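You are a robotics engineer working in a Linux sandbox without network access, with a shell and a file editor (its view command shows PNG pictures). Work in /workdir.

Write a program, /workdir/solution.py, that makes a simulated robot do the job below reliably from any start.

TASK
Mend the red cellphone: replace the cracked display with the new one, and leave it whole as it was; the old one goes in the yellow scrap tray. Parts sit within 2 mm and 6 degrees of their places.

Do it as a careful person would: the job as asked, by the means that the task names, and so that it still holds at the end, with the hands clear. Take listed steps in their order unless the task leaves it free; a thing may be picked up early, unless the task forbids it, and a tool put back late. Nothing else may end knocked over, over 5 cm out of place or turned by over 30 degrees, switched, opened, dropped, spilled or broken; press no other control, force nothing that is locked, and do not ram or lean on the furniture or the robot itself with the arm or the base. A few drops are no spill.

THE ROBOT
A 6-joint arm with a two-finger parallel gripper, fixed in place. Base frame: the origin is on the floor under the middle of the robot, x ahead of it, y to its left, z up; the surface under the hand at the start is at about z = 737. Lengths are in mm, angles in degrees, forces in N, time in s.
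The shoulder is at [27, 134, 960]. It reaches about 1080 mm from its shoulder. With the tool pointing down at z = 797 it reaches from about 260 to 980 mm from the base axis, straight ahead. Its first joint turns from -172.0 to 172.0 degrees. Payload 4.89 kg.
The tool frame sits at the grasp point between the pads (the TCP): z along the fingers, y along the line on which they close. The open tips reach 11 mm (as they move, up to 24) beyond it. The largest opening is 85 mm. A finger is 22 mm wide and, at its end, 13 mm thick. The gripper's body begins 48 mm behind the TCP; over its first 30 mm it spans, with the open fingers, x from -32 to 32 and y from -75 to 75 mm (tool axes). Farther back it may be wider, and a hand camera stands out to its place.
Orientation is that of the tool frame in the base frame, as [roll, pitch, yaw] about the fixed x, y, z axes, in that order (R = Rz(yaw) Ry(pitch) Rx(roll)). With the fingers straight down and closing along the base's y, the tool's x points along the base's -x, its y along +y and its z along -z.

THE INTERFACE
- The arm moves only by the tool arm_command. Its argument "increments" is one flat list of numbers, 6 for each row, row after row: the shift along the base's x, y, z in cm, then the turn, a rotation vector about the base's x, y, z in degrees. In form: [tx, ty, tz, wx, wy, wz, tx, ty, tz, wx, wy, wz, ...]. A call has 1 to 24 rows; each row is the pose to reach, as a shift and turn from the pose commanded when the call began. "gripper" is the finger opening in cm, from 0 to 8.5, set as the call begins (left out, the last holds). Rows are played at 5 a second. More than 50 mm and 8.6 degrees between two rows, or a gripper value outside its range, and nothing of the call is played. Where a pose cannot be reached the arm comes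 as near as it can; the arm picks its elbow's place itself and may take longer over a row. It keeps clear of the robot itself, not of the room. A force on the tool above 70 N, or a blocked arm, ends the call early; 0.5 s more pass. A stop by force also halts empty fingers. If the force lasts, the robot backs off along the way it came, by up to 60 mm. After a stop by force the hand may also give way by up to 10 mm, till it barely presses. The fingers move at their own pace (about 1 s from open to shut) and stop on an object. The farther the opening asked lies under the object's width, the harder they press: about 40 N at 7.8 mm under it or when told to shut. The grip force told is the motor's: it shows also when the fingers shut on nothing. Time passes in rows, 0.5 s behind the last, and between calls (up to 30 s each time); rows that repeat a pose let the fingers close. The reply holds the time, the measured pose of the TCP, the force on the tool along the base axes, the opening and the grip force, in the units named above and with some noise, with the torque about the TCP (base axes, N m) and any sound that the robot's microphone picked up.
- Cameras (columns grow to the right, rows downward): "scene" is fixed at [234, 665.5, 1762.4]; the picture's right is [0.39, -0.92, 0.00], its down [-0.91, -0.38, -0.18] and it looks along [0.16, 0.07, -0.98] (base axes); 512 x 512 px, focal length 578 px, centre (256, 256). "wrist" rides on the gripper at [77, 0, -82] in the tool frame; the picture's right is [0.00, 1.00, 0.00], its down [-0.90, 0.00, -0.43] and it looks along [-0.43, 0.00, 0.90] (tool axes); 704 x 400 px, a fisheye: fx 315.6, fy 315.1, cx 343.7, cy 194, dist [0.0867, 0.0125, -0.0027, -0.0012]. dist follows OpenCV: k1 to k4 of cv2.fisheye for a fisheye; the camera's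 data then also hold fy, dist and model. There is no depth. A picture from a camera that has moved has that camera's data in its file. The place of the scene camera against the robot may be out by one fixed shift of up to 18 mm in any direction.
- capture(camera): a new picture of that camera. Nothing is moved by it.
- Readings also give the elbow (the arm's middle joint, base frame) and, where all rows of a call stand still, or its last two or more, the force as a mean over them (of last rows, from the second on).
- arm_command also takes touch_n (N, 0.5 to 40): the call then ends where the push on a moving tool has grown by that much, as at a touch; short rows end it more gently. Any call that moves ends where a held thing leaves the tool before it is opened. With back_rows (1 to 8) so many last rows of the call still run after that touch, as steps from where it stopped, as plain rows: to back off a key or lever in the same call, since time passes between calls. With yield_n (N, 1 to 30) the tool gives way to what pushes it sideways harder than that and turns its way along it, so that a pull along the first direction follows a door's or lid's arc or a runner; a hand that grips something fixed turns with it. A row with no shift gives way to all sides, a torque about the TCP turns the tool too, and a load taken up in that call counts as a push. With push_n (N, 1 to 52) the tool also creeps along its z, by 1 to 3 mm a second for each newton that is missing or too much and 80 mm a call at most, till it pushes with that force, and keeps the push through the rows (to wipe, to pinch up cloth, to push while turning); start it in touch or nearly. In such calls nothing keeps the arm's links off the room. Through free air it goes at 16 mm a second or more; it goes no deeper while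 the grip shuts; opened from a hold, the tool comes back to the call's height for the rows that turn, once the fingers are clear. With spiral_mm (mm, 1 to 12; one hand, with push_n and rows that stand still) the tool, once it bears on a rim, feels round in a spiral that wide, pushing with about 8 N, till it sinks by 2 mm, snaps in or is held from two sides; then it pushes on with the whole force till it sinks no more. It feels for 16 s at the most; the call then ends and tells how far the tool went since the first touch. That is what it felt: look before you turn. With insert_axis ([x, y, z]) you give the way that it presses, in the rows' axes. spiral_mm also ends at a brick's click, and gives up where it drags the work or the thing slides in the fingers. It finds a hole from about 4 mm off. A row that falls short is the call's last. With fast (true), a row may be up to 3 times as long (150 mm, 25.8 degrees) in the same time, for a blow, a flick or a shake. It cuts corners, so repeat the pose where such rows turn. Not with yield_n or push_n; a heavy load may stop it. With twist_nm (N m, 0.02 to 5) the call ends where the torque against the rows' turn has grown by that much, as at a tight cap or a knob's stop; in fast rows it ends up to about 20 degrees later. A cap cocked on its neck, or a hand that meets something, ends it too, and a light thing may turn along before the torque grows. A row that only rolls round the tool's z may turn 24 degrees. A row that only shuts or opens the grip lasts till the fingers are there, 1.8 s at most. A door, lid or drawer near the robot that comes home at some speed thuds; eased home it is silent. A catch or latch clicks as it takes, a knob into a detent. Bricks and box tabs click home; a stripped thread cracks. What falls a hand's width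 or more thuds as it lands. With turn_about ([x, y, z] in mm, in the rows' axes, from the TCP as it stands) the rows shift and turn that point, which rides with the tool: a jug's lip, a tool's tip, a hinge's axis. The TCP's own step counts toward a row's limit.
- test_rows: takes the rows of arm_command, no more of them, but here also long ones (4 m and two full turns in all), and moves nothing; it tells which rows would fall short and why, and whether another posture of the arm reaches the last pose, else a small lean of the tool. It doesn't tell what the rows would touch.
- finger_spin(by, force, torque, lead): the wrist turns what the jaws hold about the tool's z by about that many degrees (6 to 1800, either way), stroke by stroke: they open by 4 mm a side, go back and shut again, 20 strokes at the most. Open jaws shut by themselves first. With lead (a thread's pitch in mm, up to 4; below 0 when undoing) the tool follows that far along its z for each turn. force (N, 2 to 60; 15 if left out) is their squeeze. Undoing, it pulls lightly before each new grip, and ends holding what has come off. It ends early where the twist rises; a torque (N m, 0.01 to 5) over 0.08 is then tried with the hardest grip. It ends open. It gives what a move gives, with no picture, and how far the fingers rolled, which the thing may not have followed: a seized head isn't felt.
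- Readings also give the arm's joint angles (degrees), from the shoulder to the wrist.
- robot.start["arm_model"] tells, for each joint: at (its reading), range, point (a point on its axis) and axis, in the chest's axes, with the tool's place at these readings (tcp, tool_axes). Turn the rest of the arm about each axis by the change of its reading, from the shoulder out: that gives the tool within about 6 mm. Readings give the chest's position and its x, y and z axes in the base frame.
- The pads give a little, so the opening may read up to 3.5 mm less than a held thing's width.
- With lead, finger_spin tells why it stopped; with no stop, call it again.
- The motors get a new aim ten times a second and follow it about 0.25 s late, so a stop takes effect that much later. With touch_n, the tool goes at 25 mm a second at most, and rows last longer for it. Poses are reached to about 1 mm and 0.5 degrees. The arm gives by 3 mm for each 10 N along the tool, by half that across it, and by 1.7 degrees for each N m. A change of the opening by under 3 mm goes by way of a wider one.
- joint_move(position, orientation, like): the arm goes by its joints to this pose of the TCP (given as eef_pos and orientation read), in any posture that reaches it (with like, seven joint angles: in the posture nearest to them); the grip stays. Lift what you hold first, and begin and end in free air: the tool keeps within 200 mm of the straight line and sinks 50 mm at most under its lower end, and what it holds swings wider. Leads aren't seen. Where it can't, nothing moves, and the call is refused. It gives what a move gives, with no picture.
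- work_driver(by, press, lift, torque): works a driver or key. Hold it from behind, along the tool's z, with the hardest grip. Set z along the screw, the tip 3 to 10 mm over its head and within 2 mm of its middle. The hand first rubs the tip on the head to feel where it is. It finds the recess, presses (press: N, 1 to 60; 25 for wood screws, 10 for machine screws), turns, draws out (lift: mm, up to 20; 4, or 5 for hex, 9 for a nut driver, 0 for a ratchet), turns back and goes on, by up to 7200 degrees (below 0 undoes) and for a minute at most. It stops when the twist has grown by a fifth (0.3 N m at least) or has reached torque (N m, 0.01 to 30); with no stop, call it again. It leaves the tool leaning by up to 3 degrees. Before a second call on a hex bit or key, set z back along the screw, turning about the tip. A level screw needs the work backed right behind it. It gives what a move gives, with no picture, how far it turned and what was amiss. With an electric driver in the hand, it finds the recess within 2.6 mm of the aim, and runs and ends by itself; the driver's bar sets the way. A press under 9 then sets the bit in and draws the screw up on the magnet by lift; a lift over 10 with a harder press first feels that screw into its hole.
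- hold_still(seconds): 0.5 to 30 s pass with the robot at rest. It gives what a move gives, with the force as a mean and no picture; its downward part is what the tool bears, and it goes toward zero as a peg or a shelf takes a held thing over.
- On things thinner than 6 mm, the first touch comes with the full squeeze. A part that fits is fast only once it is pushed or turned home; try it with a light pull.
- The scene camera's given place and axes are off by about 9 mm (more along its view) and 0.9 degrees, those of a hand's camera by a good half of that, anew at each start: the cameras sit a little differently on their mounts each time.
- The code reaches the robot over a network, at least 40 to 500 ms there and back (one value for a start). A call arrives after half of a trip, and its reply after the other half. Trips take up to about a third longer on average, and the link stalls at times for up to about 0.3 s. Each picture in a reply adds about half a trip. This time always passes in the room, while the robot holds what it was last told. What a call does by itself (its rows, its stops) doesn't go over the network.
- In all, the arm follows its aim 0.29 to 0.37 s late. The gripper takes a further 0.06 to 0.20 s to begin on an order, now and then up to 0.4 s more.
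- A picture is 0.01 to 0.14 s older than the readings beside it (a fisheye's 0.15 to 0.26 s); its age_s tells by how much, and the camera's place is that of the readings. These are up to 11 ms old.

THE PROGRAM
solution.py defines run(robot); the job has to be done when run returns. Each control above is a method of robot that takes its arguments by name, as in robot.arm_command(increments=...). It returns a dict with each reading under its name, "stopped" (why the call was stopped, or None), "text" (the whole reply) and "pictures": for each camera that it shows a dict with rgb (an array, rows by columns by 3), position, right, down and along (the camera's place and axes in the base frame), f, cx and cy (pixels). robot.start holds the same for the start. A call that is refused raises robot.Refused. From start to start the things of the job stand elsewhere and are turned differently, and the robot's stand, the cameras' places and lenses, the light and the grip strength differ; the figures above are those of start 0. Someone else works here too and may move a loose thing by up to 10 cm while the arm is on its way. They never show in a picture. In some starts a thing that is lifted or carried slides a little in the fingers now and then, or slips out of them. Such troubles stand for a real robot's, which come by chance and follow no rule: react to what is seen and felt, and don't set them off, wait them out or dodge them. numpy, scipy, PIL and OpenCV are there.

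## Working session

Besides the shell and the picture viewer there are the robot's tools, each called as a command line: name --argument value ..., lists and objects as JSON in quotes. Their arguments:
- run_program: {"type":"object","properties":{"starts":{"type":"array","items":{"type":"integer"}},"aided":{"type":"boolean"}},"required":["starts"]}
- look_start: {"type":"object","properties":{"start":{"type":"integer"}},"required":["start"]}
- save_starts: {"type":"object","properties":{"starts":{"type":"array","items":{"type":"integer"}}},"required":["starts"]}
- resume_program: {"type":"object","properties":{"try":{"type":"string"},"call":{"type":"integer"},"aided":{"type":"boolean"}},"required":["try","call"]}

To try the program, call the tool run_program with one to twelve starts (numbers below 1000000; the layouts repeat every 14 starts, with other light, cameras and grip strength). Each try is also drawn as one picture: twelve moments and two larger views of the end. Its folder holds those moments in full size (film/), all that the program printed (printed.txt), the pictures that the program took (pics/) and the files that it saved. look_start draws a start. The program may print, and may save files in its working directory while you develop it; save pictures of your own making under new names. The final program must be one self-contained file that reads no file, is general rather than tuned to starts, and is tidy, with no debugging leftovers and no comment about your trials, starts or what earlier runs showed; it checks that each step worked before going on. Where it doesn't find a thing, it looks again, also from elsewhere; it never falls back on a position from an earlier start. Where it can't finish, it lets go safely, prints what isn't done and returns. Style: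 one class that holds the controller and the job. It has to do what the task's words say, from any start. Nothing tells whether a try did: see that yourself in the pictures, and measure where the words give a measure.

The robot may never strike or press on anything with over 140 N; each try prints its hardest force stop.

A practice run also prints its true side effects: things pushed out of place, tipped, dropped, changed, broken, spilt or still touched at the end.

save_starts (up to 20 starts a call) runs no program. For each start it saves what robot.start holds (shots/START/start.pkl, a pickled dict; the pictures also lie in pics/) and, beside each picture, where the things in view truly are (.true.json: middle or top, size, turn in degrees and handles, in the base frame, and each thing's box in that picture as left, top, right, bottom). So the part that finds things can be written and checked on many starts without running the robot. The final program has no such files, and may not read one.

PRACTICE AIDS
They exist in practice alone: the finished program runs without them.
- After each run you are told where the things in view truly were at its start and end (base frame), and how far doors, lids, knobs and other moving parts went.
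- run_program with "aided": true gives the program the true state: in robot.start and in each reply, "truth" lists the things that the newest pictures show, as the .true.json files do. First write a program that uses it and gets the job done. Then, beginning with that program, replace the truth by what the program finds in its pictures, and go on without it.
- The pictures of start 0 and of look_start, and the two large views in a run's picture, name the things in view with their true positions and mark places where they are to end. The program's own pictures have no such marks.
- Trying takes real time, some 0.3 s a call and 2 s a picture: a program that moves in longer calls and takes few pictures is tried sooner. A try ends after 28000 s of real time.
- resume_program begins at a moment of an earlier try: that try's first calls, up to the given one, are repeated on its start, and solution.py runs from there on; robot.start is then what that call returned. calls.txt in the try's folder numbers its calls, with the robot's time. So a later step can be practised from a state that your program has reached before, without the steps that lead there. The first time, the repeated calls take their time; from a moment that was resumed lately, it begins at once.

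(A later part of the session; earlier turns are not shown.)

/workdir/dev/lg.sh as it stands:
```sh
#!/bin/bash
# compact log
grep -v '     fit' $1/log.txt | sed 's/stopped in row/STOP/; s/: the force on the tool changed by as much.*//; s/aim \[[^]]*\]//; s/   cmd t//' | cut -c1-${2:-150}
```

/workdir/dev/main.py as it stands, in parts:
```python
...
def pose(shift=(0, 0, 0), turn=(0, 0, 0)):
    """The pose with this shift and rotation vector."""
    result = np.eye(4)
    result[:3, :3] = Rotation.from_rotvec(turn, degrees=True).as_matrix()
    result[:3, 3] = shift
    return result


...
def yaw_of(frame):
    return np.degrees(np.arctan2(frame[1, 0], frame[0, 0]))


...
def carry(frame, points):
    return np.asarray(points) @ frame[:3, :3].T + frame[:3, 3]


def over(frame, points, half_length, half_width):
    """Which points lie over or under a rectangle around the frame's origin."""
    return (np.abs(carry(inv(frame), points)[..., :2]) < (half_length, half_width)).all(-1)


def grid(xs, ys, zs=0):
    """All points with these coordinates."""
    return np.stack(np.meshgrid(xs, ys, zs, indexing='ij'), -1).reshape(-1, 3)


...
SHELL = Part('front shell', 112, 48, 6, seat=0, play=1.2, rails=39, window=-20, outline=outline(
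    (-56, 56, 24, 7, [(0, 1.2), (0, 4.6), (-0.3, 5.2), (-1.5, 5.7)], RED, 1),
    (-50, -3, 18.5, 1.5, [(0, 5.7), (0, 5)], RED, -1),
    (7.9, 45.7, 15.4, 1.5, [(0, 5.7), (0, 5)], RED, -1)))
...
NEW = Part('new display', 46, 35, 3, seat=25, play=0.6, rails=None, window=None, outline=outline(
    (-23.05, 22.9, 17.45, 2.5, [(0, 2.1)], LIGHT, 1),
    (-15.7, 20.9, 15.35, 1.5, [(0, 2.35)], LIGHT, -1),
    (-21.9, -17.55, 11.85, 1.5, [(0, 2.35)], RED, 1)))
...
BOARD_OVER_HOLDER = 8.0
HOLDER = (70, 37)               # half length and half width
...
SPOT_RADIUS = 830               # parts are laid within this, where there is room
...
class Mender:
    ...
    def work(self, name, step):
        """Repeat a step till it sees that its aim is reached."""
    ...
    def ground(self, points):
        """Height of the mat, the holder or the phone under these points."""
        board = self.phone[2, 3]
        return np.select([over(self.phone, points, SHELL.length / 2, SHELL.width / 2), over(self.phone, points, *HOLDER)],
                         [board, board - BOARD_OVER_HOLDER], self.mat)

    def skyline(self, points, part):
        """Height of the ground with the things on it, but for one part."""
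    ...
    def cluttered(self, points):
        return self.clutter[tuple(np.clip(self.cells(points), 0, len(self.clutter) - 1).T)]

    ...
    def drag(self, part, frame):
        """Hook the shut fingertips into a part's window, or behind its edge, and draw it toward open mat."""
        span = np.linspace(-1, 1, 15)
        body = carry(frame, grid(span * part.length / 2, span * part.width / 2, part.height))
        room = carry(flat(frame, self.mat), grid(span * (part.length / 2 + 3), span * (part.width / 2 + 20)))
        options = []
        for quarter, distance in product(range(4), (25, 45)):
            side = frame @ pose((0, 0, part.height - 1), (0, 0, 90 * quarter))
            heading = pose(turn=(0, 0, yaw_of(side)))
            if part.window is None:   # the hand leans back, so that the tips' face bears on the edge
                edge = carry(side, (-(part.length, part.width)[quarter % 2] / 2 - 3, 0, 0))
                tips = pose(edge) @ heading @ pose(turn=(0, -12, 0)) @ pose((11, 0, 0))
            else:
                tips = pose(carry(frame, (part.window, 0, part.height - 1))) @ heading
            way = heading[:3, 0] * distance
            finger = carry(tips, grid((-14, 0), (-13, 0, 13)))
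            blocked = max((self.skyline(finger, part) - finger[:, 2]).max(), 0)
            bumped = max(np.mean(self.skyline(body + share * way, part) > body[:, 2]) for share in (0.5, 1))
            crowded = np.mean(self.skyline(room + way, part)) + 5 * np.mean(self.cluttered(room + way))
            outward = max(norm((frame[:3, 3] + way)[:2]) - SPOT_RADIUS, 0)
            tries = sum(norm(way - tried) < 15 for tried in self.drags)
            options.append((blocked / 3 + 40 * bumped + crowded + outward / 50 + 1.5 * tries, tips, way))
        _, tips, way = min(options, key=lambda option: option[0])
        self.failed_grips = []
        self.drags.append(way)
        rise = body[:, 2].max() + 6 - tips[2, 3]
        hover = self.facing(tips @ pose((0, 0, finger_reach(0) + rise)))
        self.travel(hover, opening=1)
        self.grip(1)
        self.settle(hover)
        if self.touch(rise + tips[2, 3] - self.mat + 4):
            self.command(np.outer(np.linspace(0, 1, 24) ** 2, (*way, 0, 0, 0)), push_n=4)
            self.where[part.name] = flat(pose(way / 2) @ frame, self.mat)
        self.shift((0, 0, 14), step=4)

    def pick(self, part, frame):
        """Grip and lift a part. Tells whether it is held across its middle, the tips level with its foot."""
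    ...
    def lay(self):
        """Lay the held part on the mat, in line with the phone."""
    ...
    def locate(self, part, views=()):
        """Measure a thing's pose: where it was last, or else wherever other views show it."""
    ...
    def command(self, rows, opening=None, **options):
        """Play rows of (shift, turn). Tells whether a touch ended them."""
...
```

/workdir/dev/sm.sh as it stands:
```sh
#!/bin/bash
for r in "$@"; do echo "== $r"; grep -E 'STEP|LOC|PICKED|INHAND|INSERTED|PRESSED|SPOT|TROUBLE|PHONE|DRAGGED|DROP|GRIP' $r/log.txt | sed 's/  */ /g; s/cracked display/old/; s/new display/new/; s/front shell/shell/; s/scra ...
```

run_program --starts '[39,46,45,50,51]' --aided true

```text
start 39: the program ran to its end; ended at 799 s after 447 calls; force stops 1, the hardest at 70 N; side effects: none; picture: runs/027_start39/film.png
truly, at the start (base frame, mm): keypad middle [323.0, 700.0, 762.0], turned -90.0 degrees; new display middle [312.0, 811.0, 745.0], turned -117.0 degrees; cellphone body middle [350.0, 700.0, 756.0], turned -90.0 degrees; red front shell middle [350.0, 700.0, 762.0], turned -90.0 degrees; cracked display middle [375.0, 700.0, 761.0], turned -90.0 degrees; scrap top [492.0, 622.0, 741.0], turned -89.0 degrees
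truly, at the end (base frame, mm): keypad middle [324.0, 700.0, 762.0], turned -90.0 degrees; new display middle [375.0, 700.0, 761.0], turned -90.0 degrees; cellphone body middle [350.0, 700.0, 756.0], turned -90.0 degrees; display bezel middle [375.0, 700.0, 761.0], turned -90.0 degrees; red front shell middle [350.0, 700.0, 762.0], turned -90.0 degrees; cracked display middle [494.0, 621.0, 742.0], turned -89.0 degrees; scrap top [494.0, 621.0, 741.0], turned -89.0 degrees; yellow scrap tray middle [494.0, 621.0, 749.0], turned -89.0 degrees; leaflet middle [744.0, 631.0, 868.0], turned -98.0 degrees; pink cloth middle [534.0, 363.0, 752.0]; orange cloth middle [349.0, 309.0, 749.0]; yellow neck ring middle [552.0, 193.0, 740.0], turned -90.0 degrees
take the front shell off: test drop of front shell
take the front shell off: the front shell had to be drawn clear
take the front shell off: the front shell had to be drawn clear
take the front shell off: the front shell had to be drawn clear
take the front shell off: the front shell had to be drawn clear
take the front shell off: the front shell had to be drawn clear
take the front shell off: the front shell had to be drawn clear
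take the front shell off: the front shell had to be drawn clear
take the front shell off: the front shell had to be drawn clear
take the front shell off: the front shell had to be drawn clear
take the cracked display out: test drop of cracked display
take the cracked display out: stopped in row 21: the force on the tool passed its limit at 70 N (the readings are from after the stop); the commanded pose is now the measured one
fit the new display: test drop of new display
fit the new display: the new display had to be drawn clear
The phone is mended and the cracked display is in the tray.

start 46: the program ran to its end; ended at 491 s after 312 calls; force stops 0; side effects: none; picture: runs/027_start46/film.png
truly, at the start (base frame, mm): keypad middle [323.0, 700.0, 762.0], turned -90.0 degrees; new display middle [312.0, 844.0, 743.0], turned -100.0 degrees; cellphone body middle [350.0, 700.0, 756.0], turned -90.0 degrees; red front shell middle [350.0, 700.0, 762.0], turned -90.0 degrees; cracked display middle [375.0, 700.0, 761.0], turned -90.0 degrees; scrap top [492.0, 608.0, 741.0], turned -88.0 degrees; yellow scrap tray middle [492.0, 608.0, 749.0], turned -88.0 degrees; orange cloth middle [349.0, 309.0, 749.0]; pink cloth middle [534.0, 363.0, 752.0]; leaflet middle [703.0, 688.0, 868.0], turned -94.0 degrees; yellow neck ring middle [552.0, 193.0, 740.0], turned -90.0 degrees
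truly, at the end (base frame, mm): keypad middle [324.0, 700.0, 762.0], turned -90.0 degrees; new display middle [375.0, 700.0, 761.0], turned -90.0 degrees; cellphone body middle [350.0, 700.0, 756.0], turned -90.0 degrees; display bezel middle [375.0, 700.0, 761.0], turned -90.0 degrees; red front shell middle [350.0, 700.0, 762.0], turned -90.0 degrees; cracked display middle [490.0, 608.0, 742.0], turned -87.0 degrees; scrap top [493.0, 607.0, 741.0], turned -87.0 degrees; yellow scrap tray middle [493.0, 607.0, 749.0], turned -87.0 degrees; leaflet middle [703.0, 688.0, 868.0], turned -94.0 degrees; pink cloth middle [534.0, 363.0, 752.0]; orange cloth middle [349.0, 309.0, 749.0]; yellow neck ring middle [552.0, 193.0, 740.0], turned -90.0 degrees
take the front shell off: test drop of front shell
take the front shell off: the front shell had to be drawn clear
take the cracked display out: test drop of cracked display
take the cracked display out: the cracked display had to be drawn clear
fit the new display: test drop of new display
fit the new display: the new display had to be drawn clear
The phone is mended and the cracked display is in the tray.

start 45: the program ran to its end; ended at 606 s after 338 calls; force stops 0; side effects: none; picture: runs/027_start45/film.png
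truly, at the start (base frame, mm): keypad middle [323.0, 700.0, 762.0], turned -90.0 degrees; new display middle [325.0, 829.0, 745.0], turned -90.0 degrees; cellphone body middle [350.0, 700.0, 756.0], turned -90.0 degrees; red front shell middle [350.0, 700.0, 762.0], turned -90.0 degrees; cracked display middle [375.0, 700.0, 761.0], turned -90.0 degrees; scrap top [346.0, 565.0, 741.0], turned -96.0 degrees; orange cloth middle [349.0, 309.0, 749.0]; pink cloth middle [534.0, 363.0, 752.0]; yellow neck ring middle [552.0, 193.0, 740.0], turned -90.0 degrees; mist pump middle [555.0, 115.0, 749.0], turned 174.0 degrees; purple bottle middle [552.0, 25.0, 787.0], turned -90.0 degrees
truly, at the end (base frame, mm): keypad middle [324.0, 700.0, 762.0], turned -90.0 degrees; new display middle [375.0, 700.0, 761.0], turned -90.0 degrees; cellphone body middle [350.0, 700.0, 756.0], turned -90.0 degrees; red front shell middle [350.0, 700.0, 762.0], turned -90.0 degrees; cracked display middle [362.0, 537.0, 742.0], turned 173.0 degrees; scrap top [347.0, 562.0, 741.0], turned -96.0 degrees; yellow scrap tray middle [347.0, 562.0, 749.0], turned -96.0 degrees; pink cloth middle [534.0, 363.0, 752.0]; orange cloth middle [349.0, 309.0, 749.0]; leaflet middle [731.0, 678.0, 868.0], turned -79.0 degrees
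take the front shell off: test drop of front shell
take the front shell off: the front shell had to be drawn clear
take the front shell off: the front shell had to be drawn clear
take the front shell off: the front shell had to be drawn clear
take the cracked display out: test drop of cracked display
take the cracked display out: the cracked display had to be drawn clear
fit the new display: test drop of new display
fit the new display: the new display had to be drawn clear
The phone is mended and the cracked display is in the tray.

start 50: the program ran to its end; ended at 600 s after 394 calls; force stops 0; side effects: none; picture: runs/027_start50/film.png
truly, at the start (base frame, mm): keypad middle [323.0, 700.0, 762.0], turned -90.0 degrees; new display middle [334.0, 815.0, 744.0], turned -118.0 degrees; cellphone body middle [350.0, 700.0, 756.0], turned -90.0 degrees; red front shell middle [350.0, 700.0, 762.0], turned -90.0 degrees; cracked display middle [375.0, 700.0, 761.0], turned -90.0 degrees; scrap top [490.0, 587.0, 741.0], turned -88.0 degrees
truly, at the end (base frame, mm): keypad middle [323.0, 700.0, 762.0], turned -90.0 degrees; new display middle [332.0, 815.0, 744.0], turned -113.0 degrees; cellphone body middle [350.0, 700.0, 756.0], turned -90.0 degrees; display bezel middle [375.0, 700.0, 761.0], turned -90.0 degrees; red front shell middle [497.0, 705.0, 740.0], turned 90.0 degrees; cracked display middle [375.0, 700.0, 761.0], turned -90.0 degrees; scrap top [490.0, 587.0, 741.0], turned -88.0 degrees; yellow scrap tray middle [490.0, 587.0, 749.0], turned -88.0 degrees; leaflet middle [711.0, 752.0, 868.0], turned -80.0 degrees; pink cloth middle [533.0, 363.0, 752.0]; orange cloth middle [349.0, 309.0, 749.0]
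take the front shell off: test drop of front shell
Not done: take the front shell off; take the bezel off; take the cracked display out; fit the new display; fit the bezel; fit the front shell; have the cracked display lie in the scrap tray

start 51: the program ran to its end; ended at 1866 s after 851 calls; force stops 0; side effects: none; picture: runs/027_start51/film.png
truly, at the start (base frame, mm): keypad middle [323.0, 700.0, 762.0], turned -90.0 degrees; new display middle [313.0, 831.0, 746.0], turned -89.0 degrees; cellphone body middle [350.0, 700.0, 756.0], turned -90.0 degrees; red front shell middle [350.0, 700.0, 762.0], turned -90.0 degrees; cracked display middle [375.0, 700.0, 761.0], turned -90.0 degrees; scrap top [338.0, 587.0, 741.0], turned -78.0 degrees
truly, at the end (base frame, mm): keypad middle [324.0, 700.0, 762.0], turned -90.0 degrees; new display middle [457.0, 696.0, 744.0], turned -90.0 degrees; cellphone body middle [350.0, 700.0, 756.0], turned -90.0 degrees; display bezel middle [449.0, 535.0, 739.0], turned -90.0 degrees; red front shell middle [499.0, 681.0, 740.0], turned -90.0 degrees; cracked display middle [338.0, 586.0, 742.0], turned -168.0 degrees; scrap top [339.0, 586.0, 741.0], turned -78.0 degrees; yellow scrap tray middle [339.0, 586.0, 749.0], turned -78.0 degrees; leaflet middle [765.0, 710.0, 868.0], turned -90.0 degrees
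take the front shell off: test drop of front shell
take the front shell off: the fingers missed the front shell
take the front shell off: the fingers missed the front shell
take the front shell off: the fingers did not get down beside the front shell
take the front shell off: the front shell had to be drawn clear
take the cracked display out: test drop of cracked display
take the cracked display out: the cracked display had to be drawn clear
fit the new display: test drop of new display
fit the new display: the new display is not to be seen
fit the new display: the new display is not to be seen
fit the new display: the new display is not to be seen
fit the new display: the new display is not to be seen
fit the new display: the new display is not to be seen
fit the new display: the new display is not to be seen
fit the new display: the new display is not to be seen
fit the new display: the new display is not to be seen
fit the new display: the new display is not to be seen
fit the new display: the new display is not to be seen
fit the new display: the new display is not to be seen
fit the new display: the new display is not to be seen
fit the new display: the new display is not to be seen
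fit the new display: the new display is not to be seen
fit the new display: the new display is not to be seen
Not done: fit the new display; fit the bezel; fit the front shell; have the cracked display lie in the scrap tray
```

```bash
cd /workdir && dev/sm.sh runs/027_start39 | grep -vE 'SPOT|INHAND|TROUBLE|LOC tray' | sed -n '/DROP/,/STEP fit the new/p' | cut -c1-90; dev/lg.sh runs/027_start39 140 | grep -B9 -A1 'limit' | sed 's/\[(.*//' | head -12; dev/sm.sh runs/027_start50 | sed -n '/DROP/,$p' | head -16; grep PIC runs/027_start50/log.txt | tail -1 | cut -c1-200;  grep 'PIC ' runs/027_start51/log.txt | tail -1 | cut -c1-100; dev/sm.sh runs/027_start51 | grep 'DROP new'
```

```text
 DROP shell [330.74 751.44 772.83 0.1 -0.1 -0.1 ]
 LOC shell [331.29 752.61 746.04 -22.26 -1.03 5.39] q0.42 86.8
 DRAGGED [-44.8 -4.27 -0. ]
 LOC shell [306.22 748.94 745.67 -21.79 -1.15 5.55] q0.41 112.0
 DRAGGED [-24.88 -2.45 -0. ]
 LOC shell [299.95 747.29 745.8 -21.83 -1.15 5.22] q0.41 144.6
 DRAGGED [-44.81 -4.17 -0. ]
 LOC shell [274.22 743.95 745.33 -21.61 -1.62 6.83] q0.41 170.2
 DRAGGED [-24.81 -3.04 -0. ]
 LOC shell [267.43 742.87 746. -21.85 -1.6 7.87] q0.43 205.5
 DRAGGED [-3.46 24.76 0. ]
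 LOC shell [266.73 760.51 742.9 -15.61 -0.67 1.6 ] q0.43 237.0
 DRAGGED [24.99 0.73 0. ]
 LOC shell [285.68 760.91 743.35 -15.82 -0.33 1.2 ] q0.41 266.0
 DRAGGED [-44.99 -0.97 -0. ]
 LOC shell [260.19 759.99 743.31 -15.79 -0.45 2.12] q0.43 293.2
 DRAGGED [-24.98 -0.94 -0. ]
 LOC shell [253.69 759.07 743.76 -16.24 -0.42 2.44] q0.43 320.6
 DRAGGED [-1.92 44.96 0. ]
 LOC shell [251.97 791.73 736.93 -0. 0. -22.33] q1.00 354.5
STEP take the bezel off 354.5 cpu 29
 LOC bezel [375.05 699.93 758.93 0. -0. -0.18] q0.95 363.6
 GRIP 1 38.4 [ 0. -0. 0.] [ 0. 0. 22.68]
 PICKED True
 LOC bezel [259.08 598.57 736.93 0. -0. 0.09] q1.00 395.8
STEP take the old out 395.8 cpu 30
 LOC old [375.42 700.01 758.93 -0. -0. 0.34] q0.94 408.6
 GRIP 1 35 [ 0. -0. 0.] [ 0. 0. 23.14]
 PICKED True
 DROP old [437.64 657.56 771.33 -0.1 0.2 -0.6 ]
 LOC old [432.49 658.74 757.11 2.59 -16.74 -10.66] q0.75 438.1
 LOC old [429.66 650.8 756.16 2.76 -15.45 -16.54] q0.73 466.8
 GRIP 45 35 [ 0. -0. 0.] [ 0. 0. 23.54]
 PICKED True
 LOC old [494.14 621.32 740.36 0.49 -0.21 1.12] q0.65 507.9
STEP fit the new 507.9 cpu 36
 DROP new [378.67 675.3 771.23 0. 0.2 -1.1 ]
 LOC new [379.16 648.13 744.56 27.65 -0.2 -0.03] q0.72 579.8
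 DRAGGED [ 0.01 -25. -0. ]
 LOC new [378.73 641.89 736.93 0. -0. 0.28] q0.99 608.0
 GRIP 35 46 [ 0. -0. 90.] [ 0. -0. 21.65]
 PICKED False
 LOC new [475.63 730.06 736.93 -0. 0. -0.05] q1.00 650.6
 GRIP 98 35 [ 0. -0. 0.] [ 0. 0. 23.14]
 PICKED True
 INSERTED True False
 LOC new [375.2 700.09 758.93 0. 0. -0.41] q0.99 683.2
STEP fit the bezel 683.2 cpu 44
 LOC bezel [258.97 598.6 736.93 0. -0. 0.28] q1.00 687.8
 GRIP 104 38.4 [ 0. -0. 0.] [ 0. 0. 22.68]
 PICKED True
 INSERTED True True
 LOC bezel [375.13 700.05 758.93 0. 0. 0.03] q0.93 720.5
STEP fit the shell 720.5 cpu 45
 LOC shell [252.04 791.31 736.93 0. -0. -22.44] q1.00 729.5
 GRIP 44 48 [ 0. -0. 0.] [ 0. 0. 21.36]
 PICKED True
 INSERTED True False
 LOC shell [349.74 700.12 758.94 -0. -0. -0.58] q0.95 768.9
 PRESSED True
 LOC shell [350.11 699.97 758.93 0. -0. -0.48] q0.99 783.5
STEP have the old lie in the tray 783.5 cpu 47
 LOC old [494.59 621.34 740.36 0.35 -0.35 1.17] q0.74 796.6
STEP move the hand clear 796.6 cpu 48
  PIC 47 
 LOC cracked display [432.49 658.74 757.11   2.59 -16.74 -10.66] q0.75 438.1
 PICK cracked display
 DRAG cracked display
 442.4 n 15 p [433.4, 675.9, 806.4] o [-180.0, -12.1, -100.2]  F [0.1, 0.5, 0.7] op 0.0 10.6   
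 444.1 n 4 p [434.7, 675.4, 797.0] o [-180.0, -12.1, -100.3]  F [0.1, -0.5, -0.1] op 0.0 11.0 T  
 445.5 n 3 p [434.6, 675.4, 797.1] o [-180.0, -12.1, -100.3]  F [-0.01, -0.13, -0.1] op 0.0 10.9   
 447.6 n 23 p [434.2, 673.5, 788.3] o [-180.0, -12.1, -100.3]  F [-0.7, 0.8, -0.4] op 0.0 11.4 T STOP 7
 452.4 n 24 p [429.5, 647.5, 785.3] o [-180.0, -12.0, -100.3]  F [-0.1, 0.4, 0.9] op 0.0 0.1  STOP 21: the force on the tool passed its limi
 TROUBLE STOP 21: the force on the tool passed its limit at 70 N (the readings are from after the stop); the commanded pose is now the measu
 453.8 n 3 p [429.3, 647.8, 805.9] o [179.9, -12.0, -100.3]  F [0.5, 0.7, -0.5] op 0.0 0.2   
 DROP shell [340. 745.28 772.93 0.2 -0. -0.4 ]
 TROUBLE test drop of shell
 LOC shell [338.26 787.85 737.29 9.02 -4.02 5.91] q0.51 80.1
 GRIP 5 48 [ 0. 12. 0.] [32.87 0. 33.3 ]
 PICKED False
 SPOT shell [497.92 705.85 736.83 0. 0. -0.11]
 INHAND shell True [-0.63 0.17 0.76 0.05 6.19 -0.04] [34.39 0.17 32.44]
 LOC shell [496.88 704.73 732.77 -0.74 -4.48 0.06] q0.49 119.0
 GRIP 17 48 [ 0. 12. 0.] [10.96 0. 29.05]
 PICKED False
 SPOT shell [497.92 705.85 736.83 0. 0. -0.11]
 INHAND shell True [-0.4 0.04 -0.64 0.03 4.33 -0.1 ] [10.33 0.04 29.26]
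 LOC shell [496.64 705.02 732.87 -0.14 -4.31 -0.33] q0.49 153.0
 GRIP 18 48 [ 0. 12. 0.] [10.96 0. 28.57]
 PICKED False
 SPOT shell [497.92 705.85 736.83 0. 0. -0.11]
  PIC 59 [('new d', [332.0, 815.0, 744.0], -113.0, 14), ('displ', [375.0, 700.0, 761.0], -90.0, 0), ('red f', [498.0, 706.0, 773.0], 90.0, 176), ('crack', [375.0, 700.0, 761.0], -90.0, 0)]
  PIC 363 [('new d', [457.0, 696.0, 744.0], -90.0, 180), ('displ', [449.0, 535.0, 739.0], -90.0, 0),
 DROP new [413.98 700.74 774.97 0.1 -0.1 1.4 ]
```

```bash
cd /workdir && python - <<'EOF'
s=open('dev/main.py').read()
old=s[s.index("            way = heading[:3, 0] * distance"):s.index("        _, tips, way = min(options")]
new='''            way = heading[:3, 0] * distance
            finger = carry(tips, grid((-14, 0), (-14, 0, 14)))
            blocked = max((self.skyline(finger, part) - finger[:, 2]).max(), 0)
            swept = np.vstack([points + share * way for points in (body, finger) for share in (0.5, 1)])
            bumped = np.sum(self.skyline(swept, part) > np.maximum(swept[:, 2], self.mat + 12))
            crowded = np.mean(self.skyline(room + way, part) + 5 * self.cluttered(room + way))
            outward = max(norm((frame[:3, 3] + way)[:2]) - SPOT_RADIUS, 0)
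            tries = sum(norm(way - tried) < 15 for tried in self.drags)
            options.append((blocked / 3 + bumped ** 0.5 + crowded + outward / 50 + 1.5 * tries, tips, way))
'''
s=s.replace(old,new)
s=s.replace("self.command(np.outer(np.linspace(0, 1, 24) ** 2, (*way, 0, 0, 0)), push_n=4)","self.command(np.outer(np.linspace(0, 1, 24) ** 1.5, (*way, 0, 0, 0)), push_n=4, touch_n=15)")
s=s.replace("""        return np.select([over(self.phone, points, SHELL.length / 2, SHELL.width / 2), over(self.phone, points, *HOLDER)],
                         [board, board - BOARD_OVER_HOLDER], self.mat)
""","""        areas = [over(self.phone, points, SHELL.length / 2, SHELL.width / 2), over(self.phone, points, *HOLDER)]
        return np.select(areas, [board, board - BOARD_OVER_HOLDER], self.mat)
""")
open('dev/main.py','w').write(s)
EOF
awk 'length>120{print FILENAME": "FNR": "length}' dev/main.py; cat dev/main.py dev/debug.py dev/drop2.py > solution.py; dev/lg.sh runs/027_start46 120 | grep -A8 ' DRAG ' | sed 's/\[(.*//' | grep -v PIC | head -30
```

```text
 DRAG front shell
 77.8 n 13 p [347.5, 753.0, 794.1] o [-179.9, -0.2, -93.9]  F [0.7, -0.1, 0.2] op 0.2 29.9   
 79.2 n 3 p [347.7, 753.0, 789.4] o [-179.9, -0.2, -93.9]  F [0.6, 0.9, 0.0] op 0.2 29.9 T  
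 80.6 n 3 p [347.7, 753.0, 789.5] o [-179.9, -0.2, -93.9]  F [-0.12, 0.07, -0.04] op 0.2 29.5   
 85.7 n 24 p [347.6, 753.3, 760.9] o [-179.9, -0.2, -93.9]  F [-0.1, 1.0, 0.3] op 0.2 30.0 T STOP 23
 91.3 n 24 p [350.1, 797.4, 760.8] o [-179.9, -0.3, -93.9]  F [-1.0, -2.8, 3.7] op 0.2 29.7   
 92.9 n 4 p [351.0, 797.8, 774.0] o [-179.9, -0.2, -93.9]  F [0.4, 0.3, -0.6] op 0.2 29.5   
 DRAGGED [ 3.22 44.88  0.  ]
 TROUBLE the front shell had to be drawn clear
--
 DRAG cracked display
 181.6 n 15 p [427.2, 676.5, 806.3] o [180.0, -12.2, -91.7]  F [-0.2, -0.3, -0.1] op 0.2 30.6   
 182.7 n 2 p [426.6, 675.4, 806.0] o [-179.9, -12.2, -91.8]  F [-0.8, 0.1, 0.6] op 0.2 30.3   
 184.5 n 5 p [427.1, 675.5, 793.7] o [-179.9, -12.2, -91.8]  F [0.5, -0.1, -0.2] op 0.2 30.2 T  
 185.9 n 3 p [427.0, 675.5, 793.7] o [-179.9, -12.2, -91.8]  F [-0.16, -0.1, -0.12] op 0.2 30.5   
 187.9 n 23 p [427.2, 673.5, 786.0] o [-179.9, -12.2, -91.8]  F [0.3, 0.8, 0.9] op 0.2 30.6 T STOP 7
 193.4 n 24 p [425.9, 628.0, 783.7] o [-179.9, -12.2, -91.8]  F [0.0, 0.4, -0.5] op 0.2 30.9   
 195.0 n 4 p [425.9, 628.1, 796.9] o [-179.9, -12.2, -91.8]  F [-1.0, -0.5, -0.1] op 0.2 31.1   
 DRAGGED [ -1.47 -44.98  -0.  ]
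--
 DRAG new display
 322.6 n 2 p [419.6, 714.3, 807.0] o [-179.9, -0.1, -175.1]  F [-0.2, 0.7, 0.1] op 85.2 0.0   
 324.4 n 4 p [368.7, 753.5, 806.8] o [-179.8, 12.0, 179.7]  F [0.3, 0.1, 0.2] op 0.0 30.6   
 326.5 n 7 p [368.6, 752.8, 785.0] o [-179.8, 11.9, 179.6]  F [1.0, 0.4, 0.4] op 0.0 30.7 T  
 327.9 n 3 p [368.6, 752.8, 785.1] o [-179.8, 11.9, 179.6]  F [-0.3, 0.07, 0.36] op 0.0 30.1   
 329.1 n 2 p [368.7, 752.7, 784.3] o [-179.8, 11.9, 179.6]  F [-0.4, 0.2, -0.4] op 0.0 30.2   
 331.5 n 24 p [370.8, 753.0, 777.1] o [-179.8, 11.9, 179.6]  F [0.5, 0.7, 0.9] op 0.0 30.7 T STOP 9
 337.1 n 24 p [415.4, 752.5, 777.9] o [-179.7, 11.9, 179.6]  F [-0.9, -0.5, 1.5] op 0.0 30.2   
 338.7 n 4 p [416.4, 752.5, 792.0] o [-179.8, 11.9, 179.6]  F [-0.1, -0.5, -0.3] op 0.0 30.6   
```

run_program --starts '[39,52,53,54]' --aided true

```text
start 39: the program ran to its end; ended at 658 s after 385 calls; force stops 0; side effects: none; picture: runs/028_start39/film.png
truly, at the start (base frame, mm): keypad middle [323.0, 700.0, 762.0], turned -90.0 degrees; new display middle [312.0, 811.0, 745.0], turned -117.0 degrees; cellphone body middle [350.0, 700.0, 756.0], turned -90.0 degrees; red front shell middle [350.0, 700.0, 762.0], turned -90.0 degrees; cracked display middle [375.0, 700.0, 761.0], turned -90.0 degrees; scrap top [492.0, 622.0, 741.0], turned -89.0 degrees
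truly, at the end (base frame, mm): keypad middle [323.0, 700.0, 762.0], turned -90.0 degrees; new display middle [375.0, 700.0, 761.0], turned -90.0 degrees; cellphone body middle [350.0, 700.0, 756.0], turned -90.0 degrees; display bezel middle [375.0, 700.0, 761.0], turned -90.0 degrees; red front shell middle [350.0, 700.0, 762.0], turned -90.0 degrees; cracked display middle [492.0, 622.0, 742.0], turned -89.0 degrees; scrap top [493.0, 621.0, 741.0], turned -89.0 degrees; yellow scrap tray middle [493.0, 621.0, 749.0], turned -89.0 degrees; leaflet middle [744.0, 631.0, 868.0], turned -98.0 degrees; pink cloth middle [534.0, 363.0, 752.0]; orange cloth middle [349.0, 309.0, 749.0]; yellow neck ring middle [552.0, 193.0, 740.0], turned -90.0 degrees
take the front shell off: test drop of front shell
take the front shell off: the front shell had to be drawn clear
take the cracked display out: test drop of cracked display
take the cracked display out: the cracked display had to be drawn clear
take the cracked display out: something is in the way
take the cracked display out: something is in the way
take the cracked display out: something is in the way
take the cracked display out: the cracked display had to be drawn clear
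fit the new display: test drop of new display
fit the new display: the new display had to be drawn clear
The phone is mended and the cracked display is in the tray.

start 52: the program ran to its end; ended at 447 s after 276 calls; force stops 0; side effects: none; picture: runs/028_start52/film.png
truly, at the start (base frame, mm): keypad middle [323.0, 700.0, 762.0], turned -90.0 degrees; new display middle [313.0, 818.0, 746.0], turned -103.0 degrees; cellphone body middle [350.0, 700.0, 756.0], turned -90.0 degrees; display bezel middle [375.0, 700.0, 761.0], turned -90.0 degrees; red front shell middle [350.0, 700.0, 762.0], turned -90.0 degrees; cracked display middle [375.0, 700.0, 761.0], turned -90.0 degrees; scrap top [496.0, 576.0, 741.0], turned -100.0 degrees; pink cloth middle [533.0, 363.0, 752.0]; orange cloth middle [349.0, 309.0, 749.0]; yellow neck ring middle [552.0, 193.0, 740.0], turned -90.0 degrees; mist pump middle [555.0, 116.0, 749.0], turned 174.0 degrees; yellow scrap tray middle [496.0, 576.0, 749.0], turned -100.0 degrees; purple bottle middle [552.0, 25.0, 787.0], turned -90.0 degrees
truly, at the end (base frame, mm): keypad middle [323.0, 700.0, 762.0], turned -90.0 degrees; new display middle [375.0, 700.0, 761.0], turned -90.0 degrees; cellphone body middle [350.0, 700.0, 756.0], turned -90.0 degrees; display bezel middle [375.0, 700.0, 761.0], turned -90.0 degrees; red front shell middle [350.0, 700.0, 762.0], turned -90.0 degrees; cracked display middle [496.0, 575.0, 742.0], turned -100.0 degrees; scrap top [496.0, 576.0, 741.0], turned -100.0 degrees; yellow scrap tray middle [496.0, 576.0, 749.0], turned -100.0 degrees; pink cloth middle [533.0, 363.0, 752.0]; leaflet middle [717.0, 688.0, 868.0], turned -91.0 degrees; orange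 cloth middle [349.0, 309.0, 749.0]; yellow neck ring middle [552.0, 193.0, 740.0], turned -90.0 degrees; mist pump middle [555.0, 116.0, 749.0], turned 174.0 degrees
take the front shell off: test drop of front shell
take the front shell off: the front shell had to be drawn clear
take the cracked display out: test drop of cracked display
take the cracked display out: the cracked display had to be drawn clear
fit the new display: test drop of new display
fit the new display: the new display had to be drawn clear
The phone is mended and the cracked display is in the tray.

start 53: the program ran to its end; ended at 638 s after 383 calls; force stops 0; side effects: none; picture: runs/028_start53/film.png
truly, at the start (base frame, mm): keypad middle [323.0, 700.0, 762.0], turned -90.0 degrees; new display middle [312.0, 811.0, 745.0], turned -117.0 degrees; cellphone body middle [350.0, 700.0, 756.0], turned -90.0 degrees; red front shell middle [350.0, 700.0, 762.0], turned -90.0 degrees; cracked display middle [375.0, 700.0, 761.0], turned -90.0 degrees; scrap top [492.0, 622.0, 741.0], turned -89.0 degrees; orange cloth middle [349.0, 309.0, 749.0]
truly, at the end (base frame, mm): keypad middle [323.0, 700.0, 762.0], turned -90.0 degrees; new display middle [375.0, 700.0, 761.0], turned -90.0 degrees; cellphone body middle [350.0, 700.0, 756.0], turned -90.0 degrees; display bezel middle [375.0, 700.0, 761.0], turned -90.0 degrees; red front shell middle [350.0, 700.0, 762.0], turned -91.0 degrees; cracked display middle [498.0, 620.0, 742.0], turned -92.0 degrees; scrap top [499.0, 620.0, 741.0], turned -91.0 degrees; yellow scrap tray middle [499.0, 620.0, 749.0], turned -91.0 degrees; leaflet middle [744.0, 631.0, 868.0], turned -98.0 degrees; pink cloth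 middle [534.0, 363.0, 752.0]; orange cloth middle [349.0, 309.0, 749.0]; yellow neck ring middle [552.0, 193.0, 740.0], turned -90.0 degrees
take the front shell off: test drop of front shell
take the front shell off: the front shell had to be drawn clear
take the front shell off: the front shell had to be drawn clear
take the cracked display out: test drop of cracked display
take the cracked display out: the cracked display had to be drawn clear
fit the new display: test drop of new display
fit the new display: the new display had to be drawn clear
fit the front shell: the front shell had to be drawn clear
The phone is mended and the cracked display is in the tray.

start 54: the program ran to its end; ended at 487 s after 303 calls; force stops 0; side effects: none; picture: runs/028_start54/film.png
truly, at the start (base frame, mm): keypad middle [323.0, 700.0, 762.0], turned -90.0 degrees; new display middle [317.0, 826.0, 746.0], turned -115.0 degrees; cellphone body middle [350.0, 700.0, 756.0], turned -90.0 degrees; display bezel middle [375.0, 700.0, 761.0], turned -90.0 degrees; red front shell middle [350.0, 700.0, 762.0], turned -90.0 degrees; cracked display middle [375.0, 700.0, 761.0], turned -90.0 degrees; scrap top [489.0, 622.0, 741.0], turned -82.0 degrees; mist pump middle [555.0, 115.0, 749.0], turned 174.0 degrees; leaflet middle [724.0, 25.0, 868.0], turned -90.0 degrees; yellow neck ring middle [552.0, 193.0, 740.0], turned -90.0 degrees; purple bottle middle [552.0, 25.0, 787.0], turned -90.0 degrees; pink cloth middle [534.0, 363.0, 752.0]; orange cloth middle [349.0, 309.0, 749.0]
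truly, at the end (base frame, mm): keypad middle [324.0, 700.0, 762.0], turned -90.0 degrees; new display middle [375.0, 700.0, 761.0], turned -90.0 degrees; cellphone body middle [350.0, 700.0, 756.0], turned -90.0 degrees; display bezel middle [375.0, 700.0, 761.0], turned -90.0 degrees; red front shell middle [350.0, 700.0, 762.0], turned -90.0 degrees; cracked display middle [489.0, 622.0, 742.0], turned -82.0 degrees; scrap top [489.0, 621.0, 741.0], turned -82.0 degrees; yellow scrap tray middle [489.0, 621.0, 749.0], turned -82.0 degrees; leaflet middle [742.0, 665.0, 868.0], turned -95.0 degrees; pink cloth middle [534.0, 363.0, 752.0]; orange cloth middle [349.0, 309.0, 749.0]; yellow neck ring middle [552.0, 193.0, 740.0], turned -90.0 degrees
take the front shell off: test drop of front shell
take the cracked display out: test drop of cracked display
take the cracked display out: the cracked display had to be drawn clear
fit the new display: test drop of new display
fit the new display: the new display had to be drawn clear
fit the front shell: the front shell had to be drawn clear
The phone is mended and the cracked display is in the tray.
```

```bash
cd /workdir; dev/sm.sh runs/028_start39 | grep -vE 'SPOT|INHAND|LOC tray' | sed -n '/DROP old/,/STEP fit the new/p' | cut -c1-90; for s in 39 52 53 54; do dev/sm.sh runs/028_start$s | grep -E 'LOC (old|new|shell)|DRAGGED' | grep -B1 -A1 DRAGGED | grep -v '^--' | sed 's/q0.*//; s/q1.*//' | cut -c1-70; echo; done | head -60
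```

```text
 DROP old [440.18 656.86 772.98 -0.1 0.1 -0.2 ]
 TROUBLE test drop of old
 LOC old [427.54 649.9 755.77 3.29 -15.63 -24.63] q0.74 235.7
 DRAGGED [-18.28 -41.12 -0. ]
 TROUBLE the old had to be drawn clear
 LOC old [416.62 629.28 737.08 0. -0. -32.15] q1.00 265.0
 GRIP 2 35 [ 0. -24. 0.] [-4.2 0. 30.09]
 TROUBLE something is in the way
 LOC old [416.59 629. 737.08 0. 0. -32.14] q0.99 290.0
 GRIP 2 35 [ 0. -24. 0.] [-4.2 0. 30.09]
 TROUBLE something is in the way
 LOC old [416.73 629.3 737.08 0. 0. -32.21] q0.99 317.1
 GRIP 2 35 [ 0. -24. 0.] [-4.2 0. 30.09]
 TROUBLE something is in the way
 LOC old [416.45 629.44 737.08 0. -0. -32.15] q0.86 343.1
 DRAGGED [-13.3 -21.17 -0. ]
 TROUBLE the old had to be drawn clear
 LOC old [412.63 622.83 737.08 0. 0. -31.75] q1.00 377.6
 GRIP 15 35 [ 0. -0. 0.] [ 0. 0. 23.14]
 PICKED True
 LOC old [492.9 621.72 740.38 0.34 -0.34 1.06] q0.74 419.3
STEP fit the new 419.3 cpu 26
 LOC shell [342.97 752.81 745.06 -20.65 -0.45 -0.23] 
 DRAGGED [ 0.25 45. 0. ]
 LOC shell [343.84 792.53 743.12 6.53 3.41 -6.04] 
 LOC old [427.54 649.9 755.77 3.29 -15.63 -24.63] 
 DRAGGED [-18.28 -41.12 -0. ]
 LOC old [416.62 629.28 737.08 0. -0. -32.15] 
 LOC old [416.45 629.44 737.08 0. -0. -32.15] 
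 DRAGGED [-13.3 -21.17 -0. ]
 LOC old [412.63 622.83 737.08 0. 0. -31.75] 
 LOC new [377. 758.97 737.08 -0. -0. -1.92] 
 DRAGGED [44.97 -1.51 -0. ]
 LOC new [377.11 758.62 737.08 0. 0. -2.25] 

 LOC shell [343.51 753.09 745.35 -20.3 -0.11 -0.44] 
 DRAGGED [ 0.38 45. 0. ]
 LOC shell [348.69 785.27 736.99 0. 0. 0.13] 
 LOC old [441.04 624.35 750.11 -2.94 -35.83 -9.58] 
 DRAGGED [-24.62 4.33 0. ]
 LOC old [430.3 625.93 736.99 -0. 0. -9.87] 
 LOC new [382.65 653.97 746.68 35.8 0.03 -0.17] 
 DRAGGED [ -0.16 -45. -0. ]
 LOC new [382.85 642.1 736.99 0. -0. -0.23] 

 LOC shell [336.74 744.59 747.21 -26.87 -0.36 0.87] 
 DRAGGED [-0.67 45. 0. ]
 LOC shell [335.87 751.1 745.63 -21.67 -0.26 2.32] 
 DRAGGED [-1.04 24.98 0. ]
 LOC shell [334.59 769.87 737.03 -0. 0. -3.86] 
 LOC old [428.46 662.99 758.02 0.77 -8.31 -4.55] 
 DRAGGED [ -3.51 -44.86 -0. ]
 LOC old [429.04 662.92 758.76 1.2 -7.93 -5.78] 
 LOC new [426.54 682.98 760.26 0.17 -2.58 0.42] 
 DRAGGED [25. 0.18 0. ]
 LOC new [445.56 682.82 754. -0.39 -48.02 -1.2 ] 
 LOC shell [334.66 769.72 737.03 -0. 0. -3.89] 
 DRAGGED [ 1.7 24.94 0. ]
 LOC shell [337.84 786.22 737.03 -0. 0. -5.55] 

 LOC old [416.87 673.63 760.47 0.16 -0.74 -0.39] 
 DRAGGED [ -0.31 -45. -0. ]
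 LOC old [417.14 649.88 756.05 2.46 -13.65 0.6 ] 
 LOC new [433.39 738.3 746.54 -11.18 16.91 -21.62] 
 DRAGGED [ 22.9 -10.03 -0. ]
 LOC new [438.51 749. 736.98 0. 0. -27.6 ] 
 LOC shell [349.95 768.07 736.98 0. 0. -0.11] 
 DRAGGED [ 0.05 25. 0. ]
 LOC shell [349.66 783.67 736.98 0. 0. -8.79] 
```

```bash
cd /workdir && python - <<'EOF'
s=open('dev/main.py').read()
s=s.replace("/ 2 - 3, 0, 0))\n                tips = pose(edge) @ heading @ pose(turn=(0, -12, 0))","/ 2 - BEHIND, 0, 0))\n                tips = pose(edge) @ heading @ pose(turn=(0, -LEAN, 0))")
s+=open('dev/debug.py').read()+'''
class T(Dbg):
    def run(s):
        global LEAN,BEHIND
        s.work('p',s.find_phone); s.work('s',s.find_supplies)
        f=s.locate(NEW); s.pick(NEW,f); s.lay()
        f=s.locate(NEW)
        for LEAN,BEHIND in ((12,3),(12,6),(18,3),(18,5),(24,3),(24,5),(30,4),(20,2)):
            s.drags=[]
            s.drag(NEW,f); g=s.locate(NEW)
            print(LEAN,BEHIND,'way',s.drags[-1],'moved',(g-f)[:3,3],round(yaw_of(g)-yaw_of(f)))
            f=g
            if norm(f[:2,3])>870 or s.cluttered(f[None,:3,3])[0]:
                s.pick(NEW,f); s.lay(); f=s.locate(NEW)
def run(robot): T(robot).run()
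'''
open('solution.py','w').write(s)
EOF
```

```text
(no output)
```

run_program --starts '[2]' --aided true

```text
start 2: the program ran to its end; ended at 310 s after 165 calls; force stops 0; side effects: none; picture: runs/029_start2/film.png
truly, at the start (base frame, mm): keypad middle [323.0, 700.0, 762.0], turned -90.0 degrees; new display middle [325.0, 808.0, 744.0], turned -53.0 degrees; cellphone body middle [350.0, 700.0, 756.0], turned -90.0 degrees; red front shell middle [350.0, 700.0, 762.0], turned -90.0 degrees; cracked display middle [375.0, 700.0, 761.0], turned -90.0 degrees; scrap top [403.0, 580.0, 741.0], turned -106.0 degrees
truly, at the end (base frame, mm): keypad middle [323.0, 700.0, 762.0], turned -90.0 degrees; new display middle [468.0, 677.0, 738.0], turned -88.0 degrees; cellphone body middle [350.0, 700.0, 756.0], turned -90.0 degrees; display bezel middle [375.0, 700.0, 761.0], turned -90.0 degrees; red front shell middle [350.0, 700.0, 762.0], turned -90.0 degrees; cracked display middle [375.0, 700.0, 761.0], turned -90.0 degrees; scrap top [403.0, 580.0, 741.0], turned -106.0 degrees; yellow scrap tray middle [403.0, 580.0, 749.0], turned -106.0 degrees; leaflet middle [765.0, 719.0, 868.0], turned -88.0 degrees; pink cloth middle [534.0, 363.0, 752.0]; orange cloth middle [349.0, 309.0, 749.0]
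12 3 way [  0.07 -25.    -0.  ] moved [  0.32 -12.19  -0.  ] 0
12 6 way [-25.    -0.16  -0.  ] moved [-12.97  -1.     0.  ] 1
18 3 way [24.99  0.79  0.  ] moved [ 1.33 -0.44 -0.  ] -1
18 5 way [25.   0.3  0. ] moved [ 0.23 -0.59  0.  ] -1
24 3 way [25.   -0.08 -0.  ] moved [ 0.66 -0.88 -0.  ] -1
24 5 way [24.99 -0.63 -0.  ] moved [ 0.92 -0.12 -0.  ] -1
30 4 way [24.98 -1.11 -0.  ] moved [6.63 0.79 0.  ] 3
20 2 way [-25.    -0.23  -0.  ] moved [-7.79 -0.57  0.  ] 1
```

```bash
cd /workdir; dev/lg.sh runs/029_start2 125 | sed 's/\[(.*//' | grep -v PIC | grep -E 'LOC new| n 24 | n 23 |STOP' | sed -n '/LOC new/,$p' | tail -26 | cut -c1-125; grep -n "BEHIND\|/ 2 - 3, 0, 0" dev/main.py
```

```text
 86.4 n 18 p [478.0, 693.5, 759.3] o [179.9, -3.1, -90.4]  F [0.6, 0.4, 0.5] op 46.1 13.4 T STOP 12
 LOC new display [478.64 692.13 736.91  -0.     0.     0.17] q1.00 96.7
 110.2 n 17 p [479.1, 706.7, 764.9] o [179.8, -11.8, -89.7]  F [-0.2, -1.5, 0.5] op 0.2 13.0 T STOP 9
 115.8 n 24 p [479.0, 682.2, 765.3] o [179.8, -11.7, -89.7]  F [0.4, 0.8, 3.9] op 0.2 13.1 T  
 LOC new display [478.96 679.94 736.91   0.     0.     0.37] q1.00 124.7
 139.9 n 17 p [501.6, 679.4, 764.4] o [-179.9, -12.2, -179.6]  F [-0.3, -0.3, 0.7] op 0.0 13.0 T STOP 10
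 145.5 n 24 p [477.3, 679.0, 765.7] o [-179.9, -12.1, -179.7]  F [2.1, -0.6, 2.7] op 0.0 13.2 T  
 LOC new display [465.99 678.94 736.91  -0.     0.     1.81] q1.00 152.0
 166.3 n 17 p [442.7, 678.8, 765.2] o [-179.9, 17.9, -178.2]  F [-0.3, -0.2, 0.9] op 0.1 13.1 T STOP 9
 171.9 n 24 p [466.6, 679.1, 765.8] o [-179.9, 17.9, -178.2]  F [-1.0, -0.6, 1.1] op 0.1 13.7 T  
 LOC new display [467.32 678.5  736.91  -0.     0.     0.7 ] q0.82 180.9
 198.3 n 17 p [443.2, 678.4, 765.0] o [179.6, 17.9, -179.4]  F [0.6, 0.7, 0.3] op 0.0 16.2 T STOP 9
 203.9 n 24 p [467.4, 679.0, 765.9] o [179.6, 17.8, -179.4]  F [-1.9, -0.3, 3.9] op 0.0 13.1 T  
 LOC new display [467.56 677.91 736.91  -0.     0.    -0.18] q1.00 212.7
 224.6 n 17 p [442.6, 678.5, 765.4] o [-179.7, 24.2, 179.8]  F [0.4, -0.4, 1.1] op 0.3 13.1 T STOP 6
 230.2 n 24 p [466.7, 678.6, 766.3] o [-179.7, 24.2, 179.8]  F [-1.3, -0.2, 3.2] op 0.3 12.8 T  
 LOC new display [468.22 677.03 736.91  -0.    -0.    -1.44] q1.00 239.1
 249.9 n 17 p [441.2, 677.8, 764.3] o [179.9, 24.0, 178.7]  F [-0.6, 0.2, 0.3] op 0.1 13.8 T STOP 7
 252.5 n 24 p [444.4, 677.9, 765.5] o [179.9, 24.0, 178.7]  F [0.4, 0.6, 1.3] op 0.1 12.5 T STOP 10
 LOC new display [469.13 676.9  736.91   0.     0.    -2.55] q0.97 261.0
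 272.4 n 17 p [440.4, 678.7, 764.4] o [179.9, 30.1, 177.5]  F [0.1, -0.2, 0.6] op 0.2 12.4 T STOP 7
 277.9 n 24 p [463.8, 677.3, 766.1] o [179.9, 30.1, 177.5]  F [-1.6, -1.2, 1.2] op 0.2 12.7 T  
 LOC new display [475.77 677.7  736.91   0.    -0.     0.53] q0.99 287.1
 297.6 n 17 p [499.4, 678.0, 765.0] o [-179.8, -19.9, -179.4]  F [-0.2, 1.0, -0.1] op 0.0 13.8 T STOP 8
 303.2 n 24 p [475.0, 677.5, 766.1] o [-179.8, -19.9, -179.4]  F [0.1, 0.0, 0.6] op 0.0 12.8 T  
 LOC new display [467.97 677.13 736.91  -0.     0.     1.62] q1.00 310.1
414:                edge = carry(side, (-(part.length, part.width)[quarter % 2] / 2 - 3, 0, 0))
```

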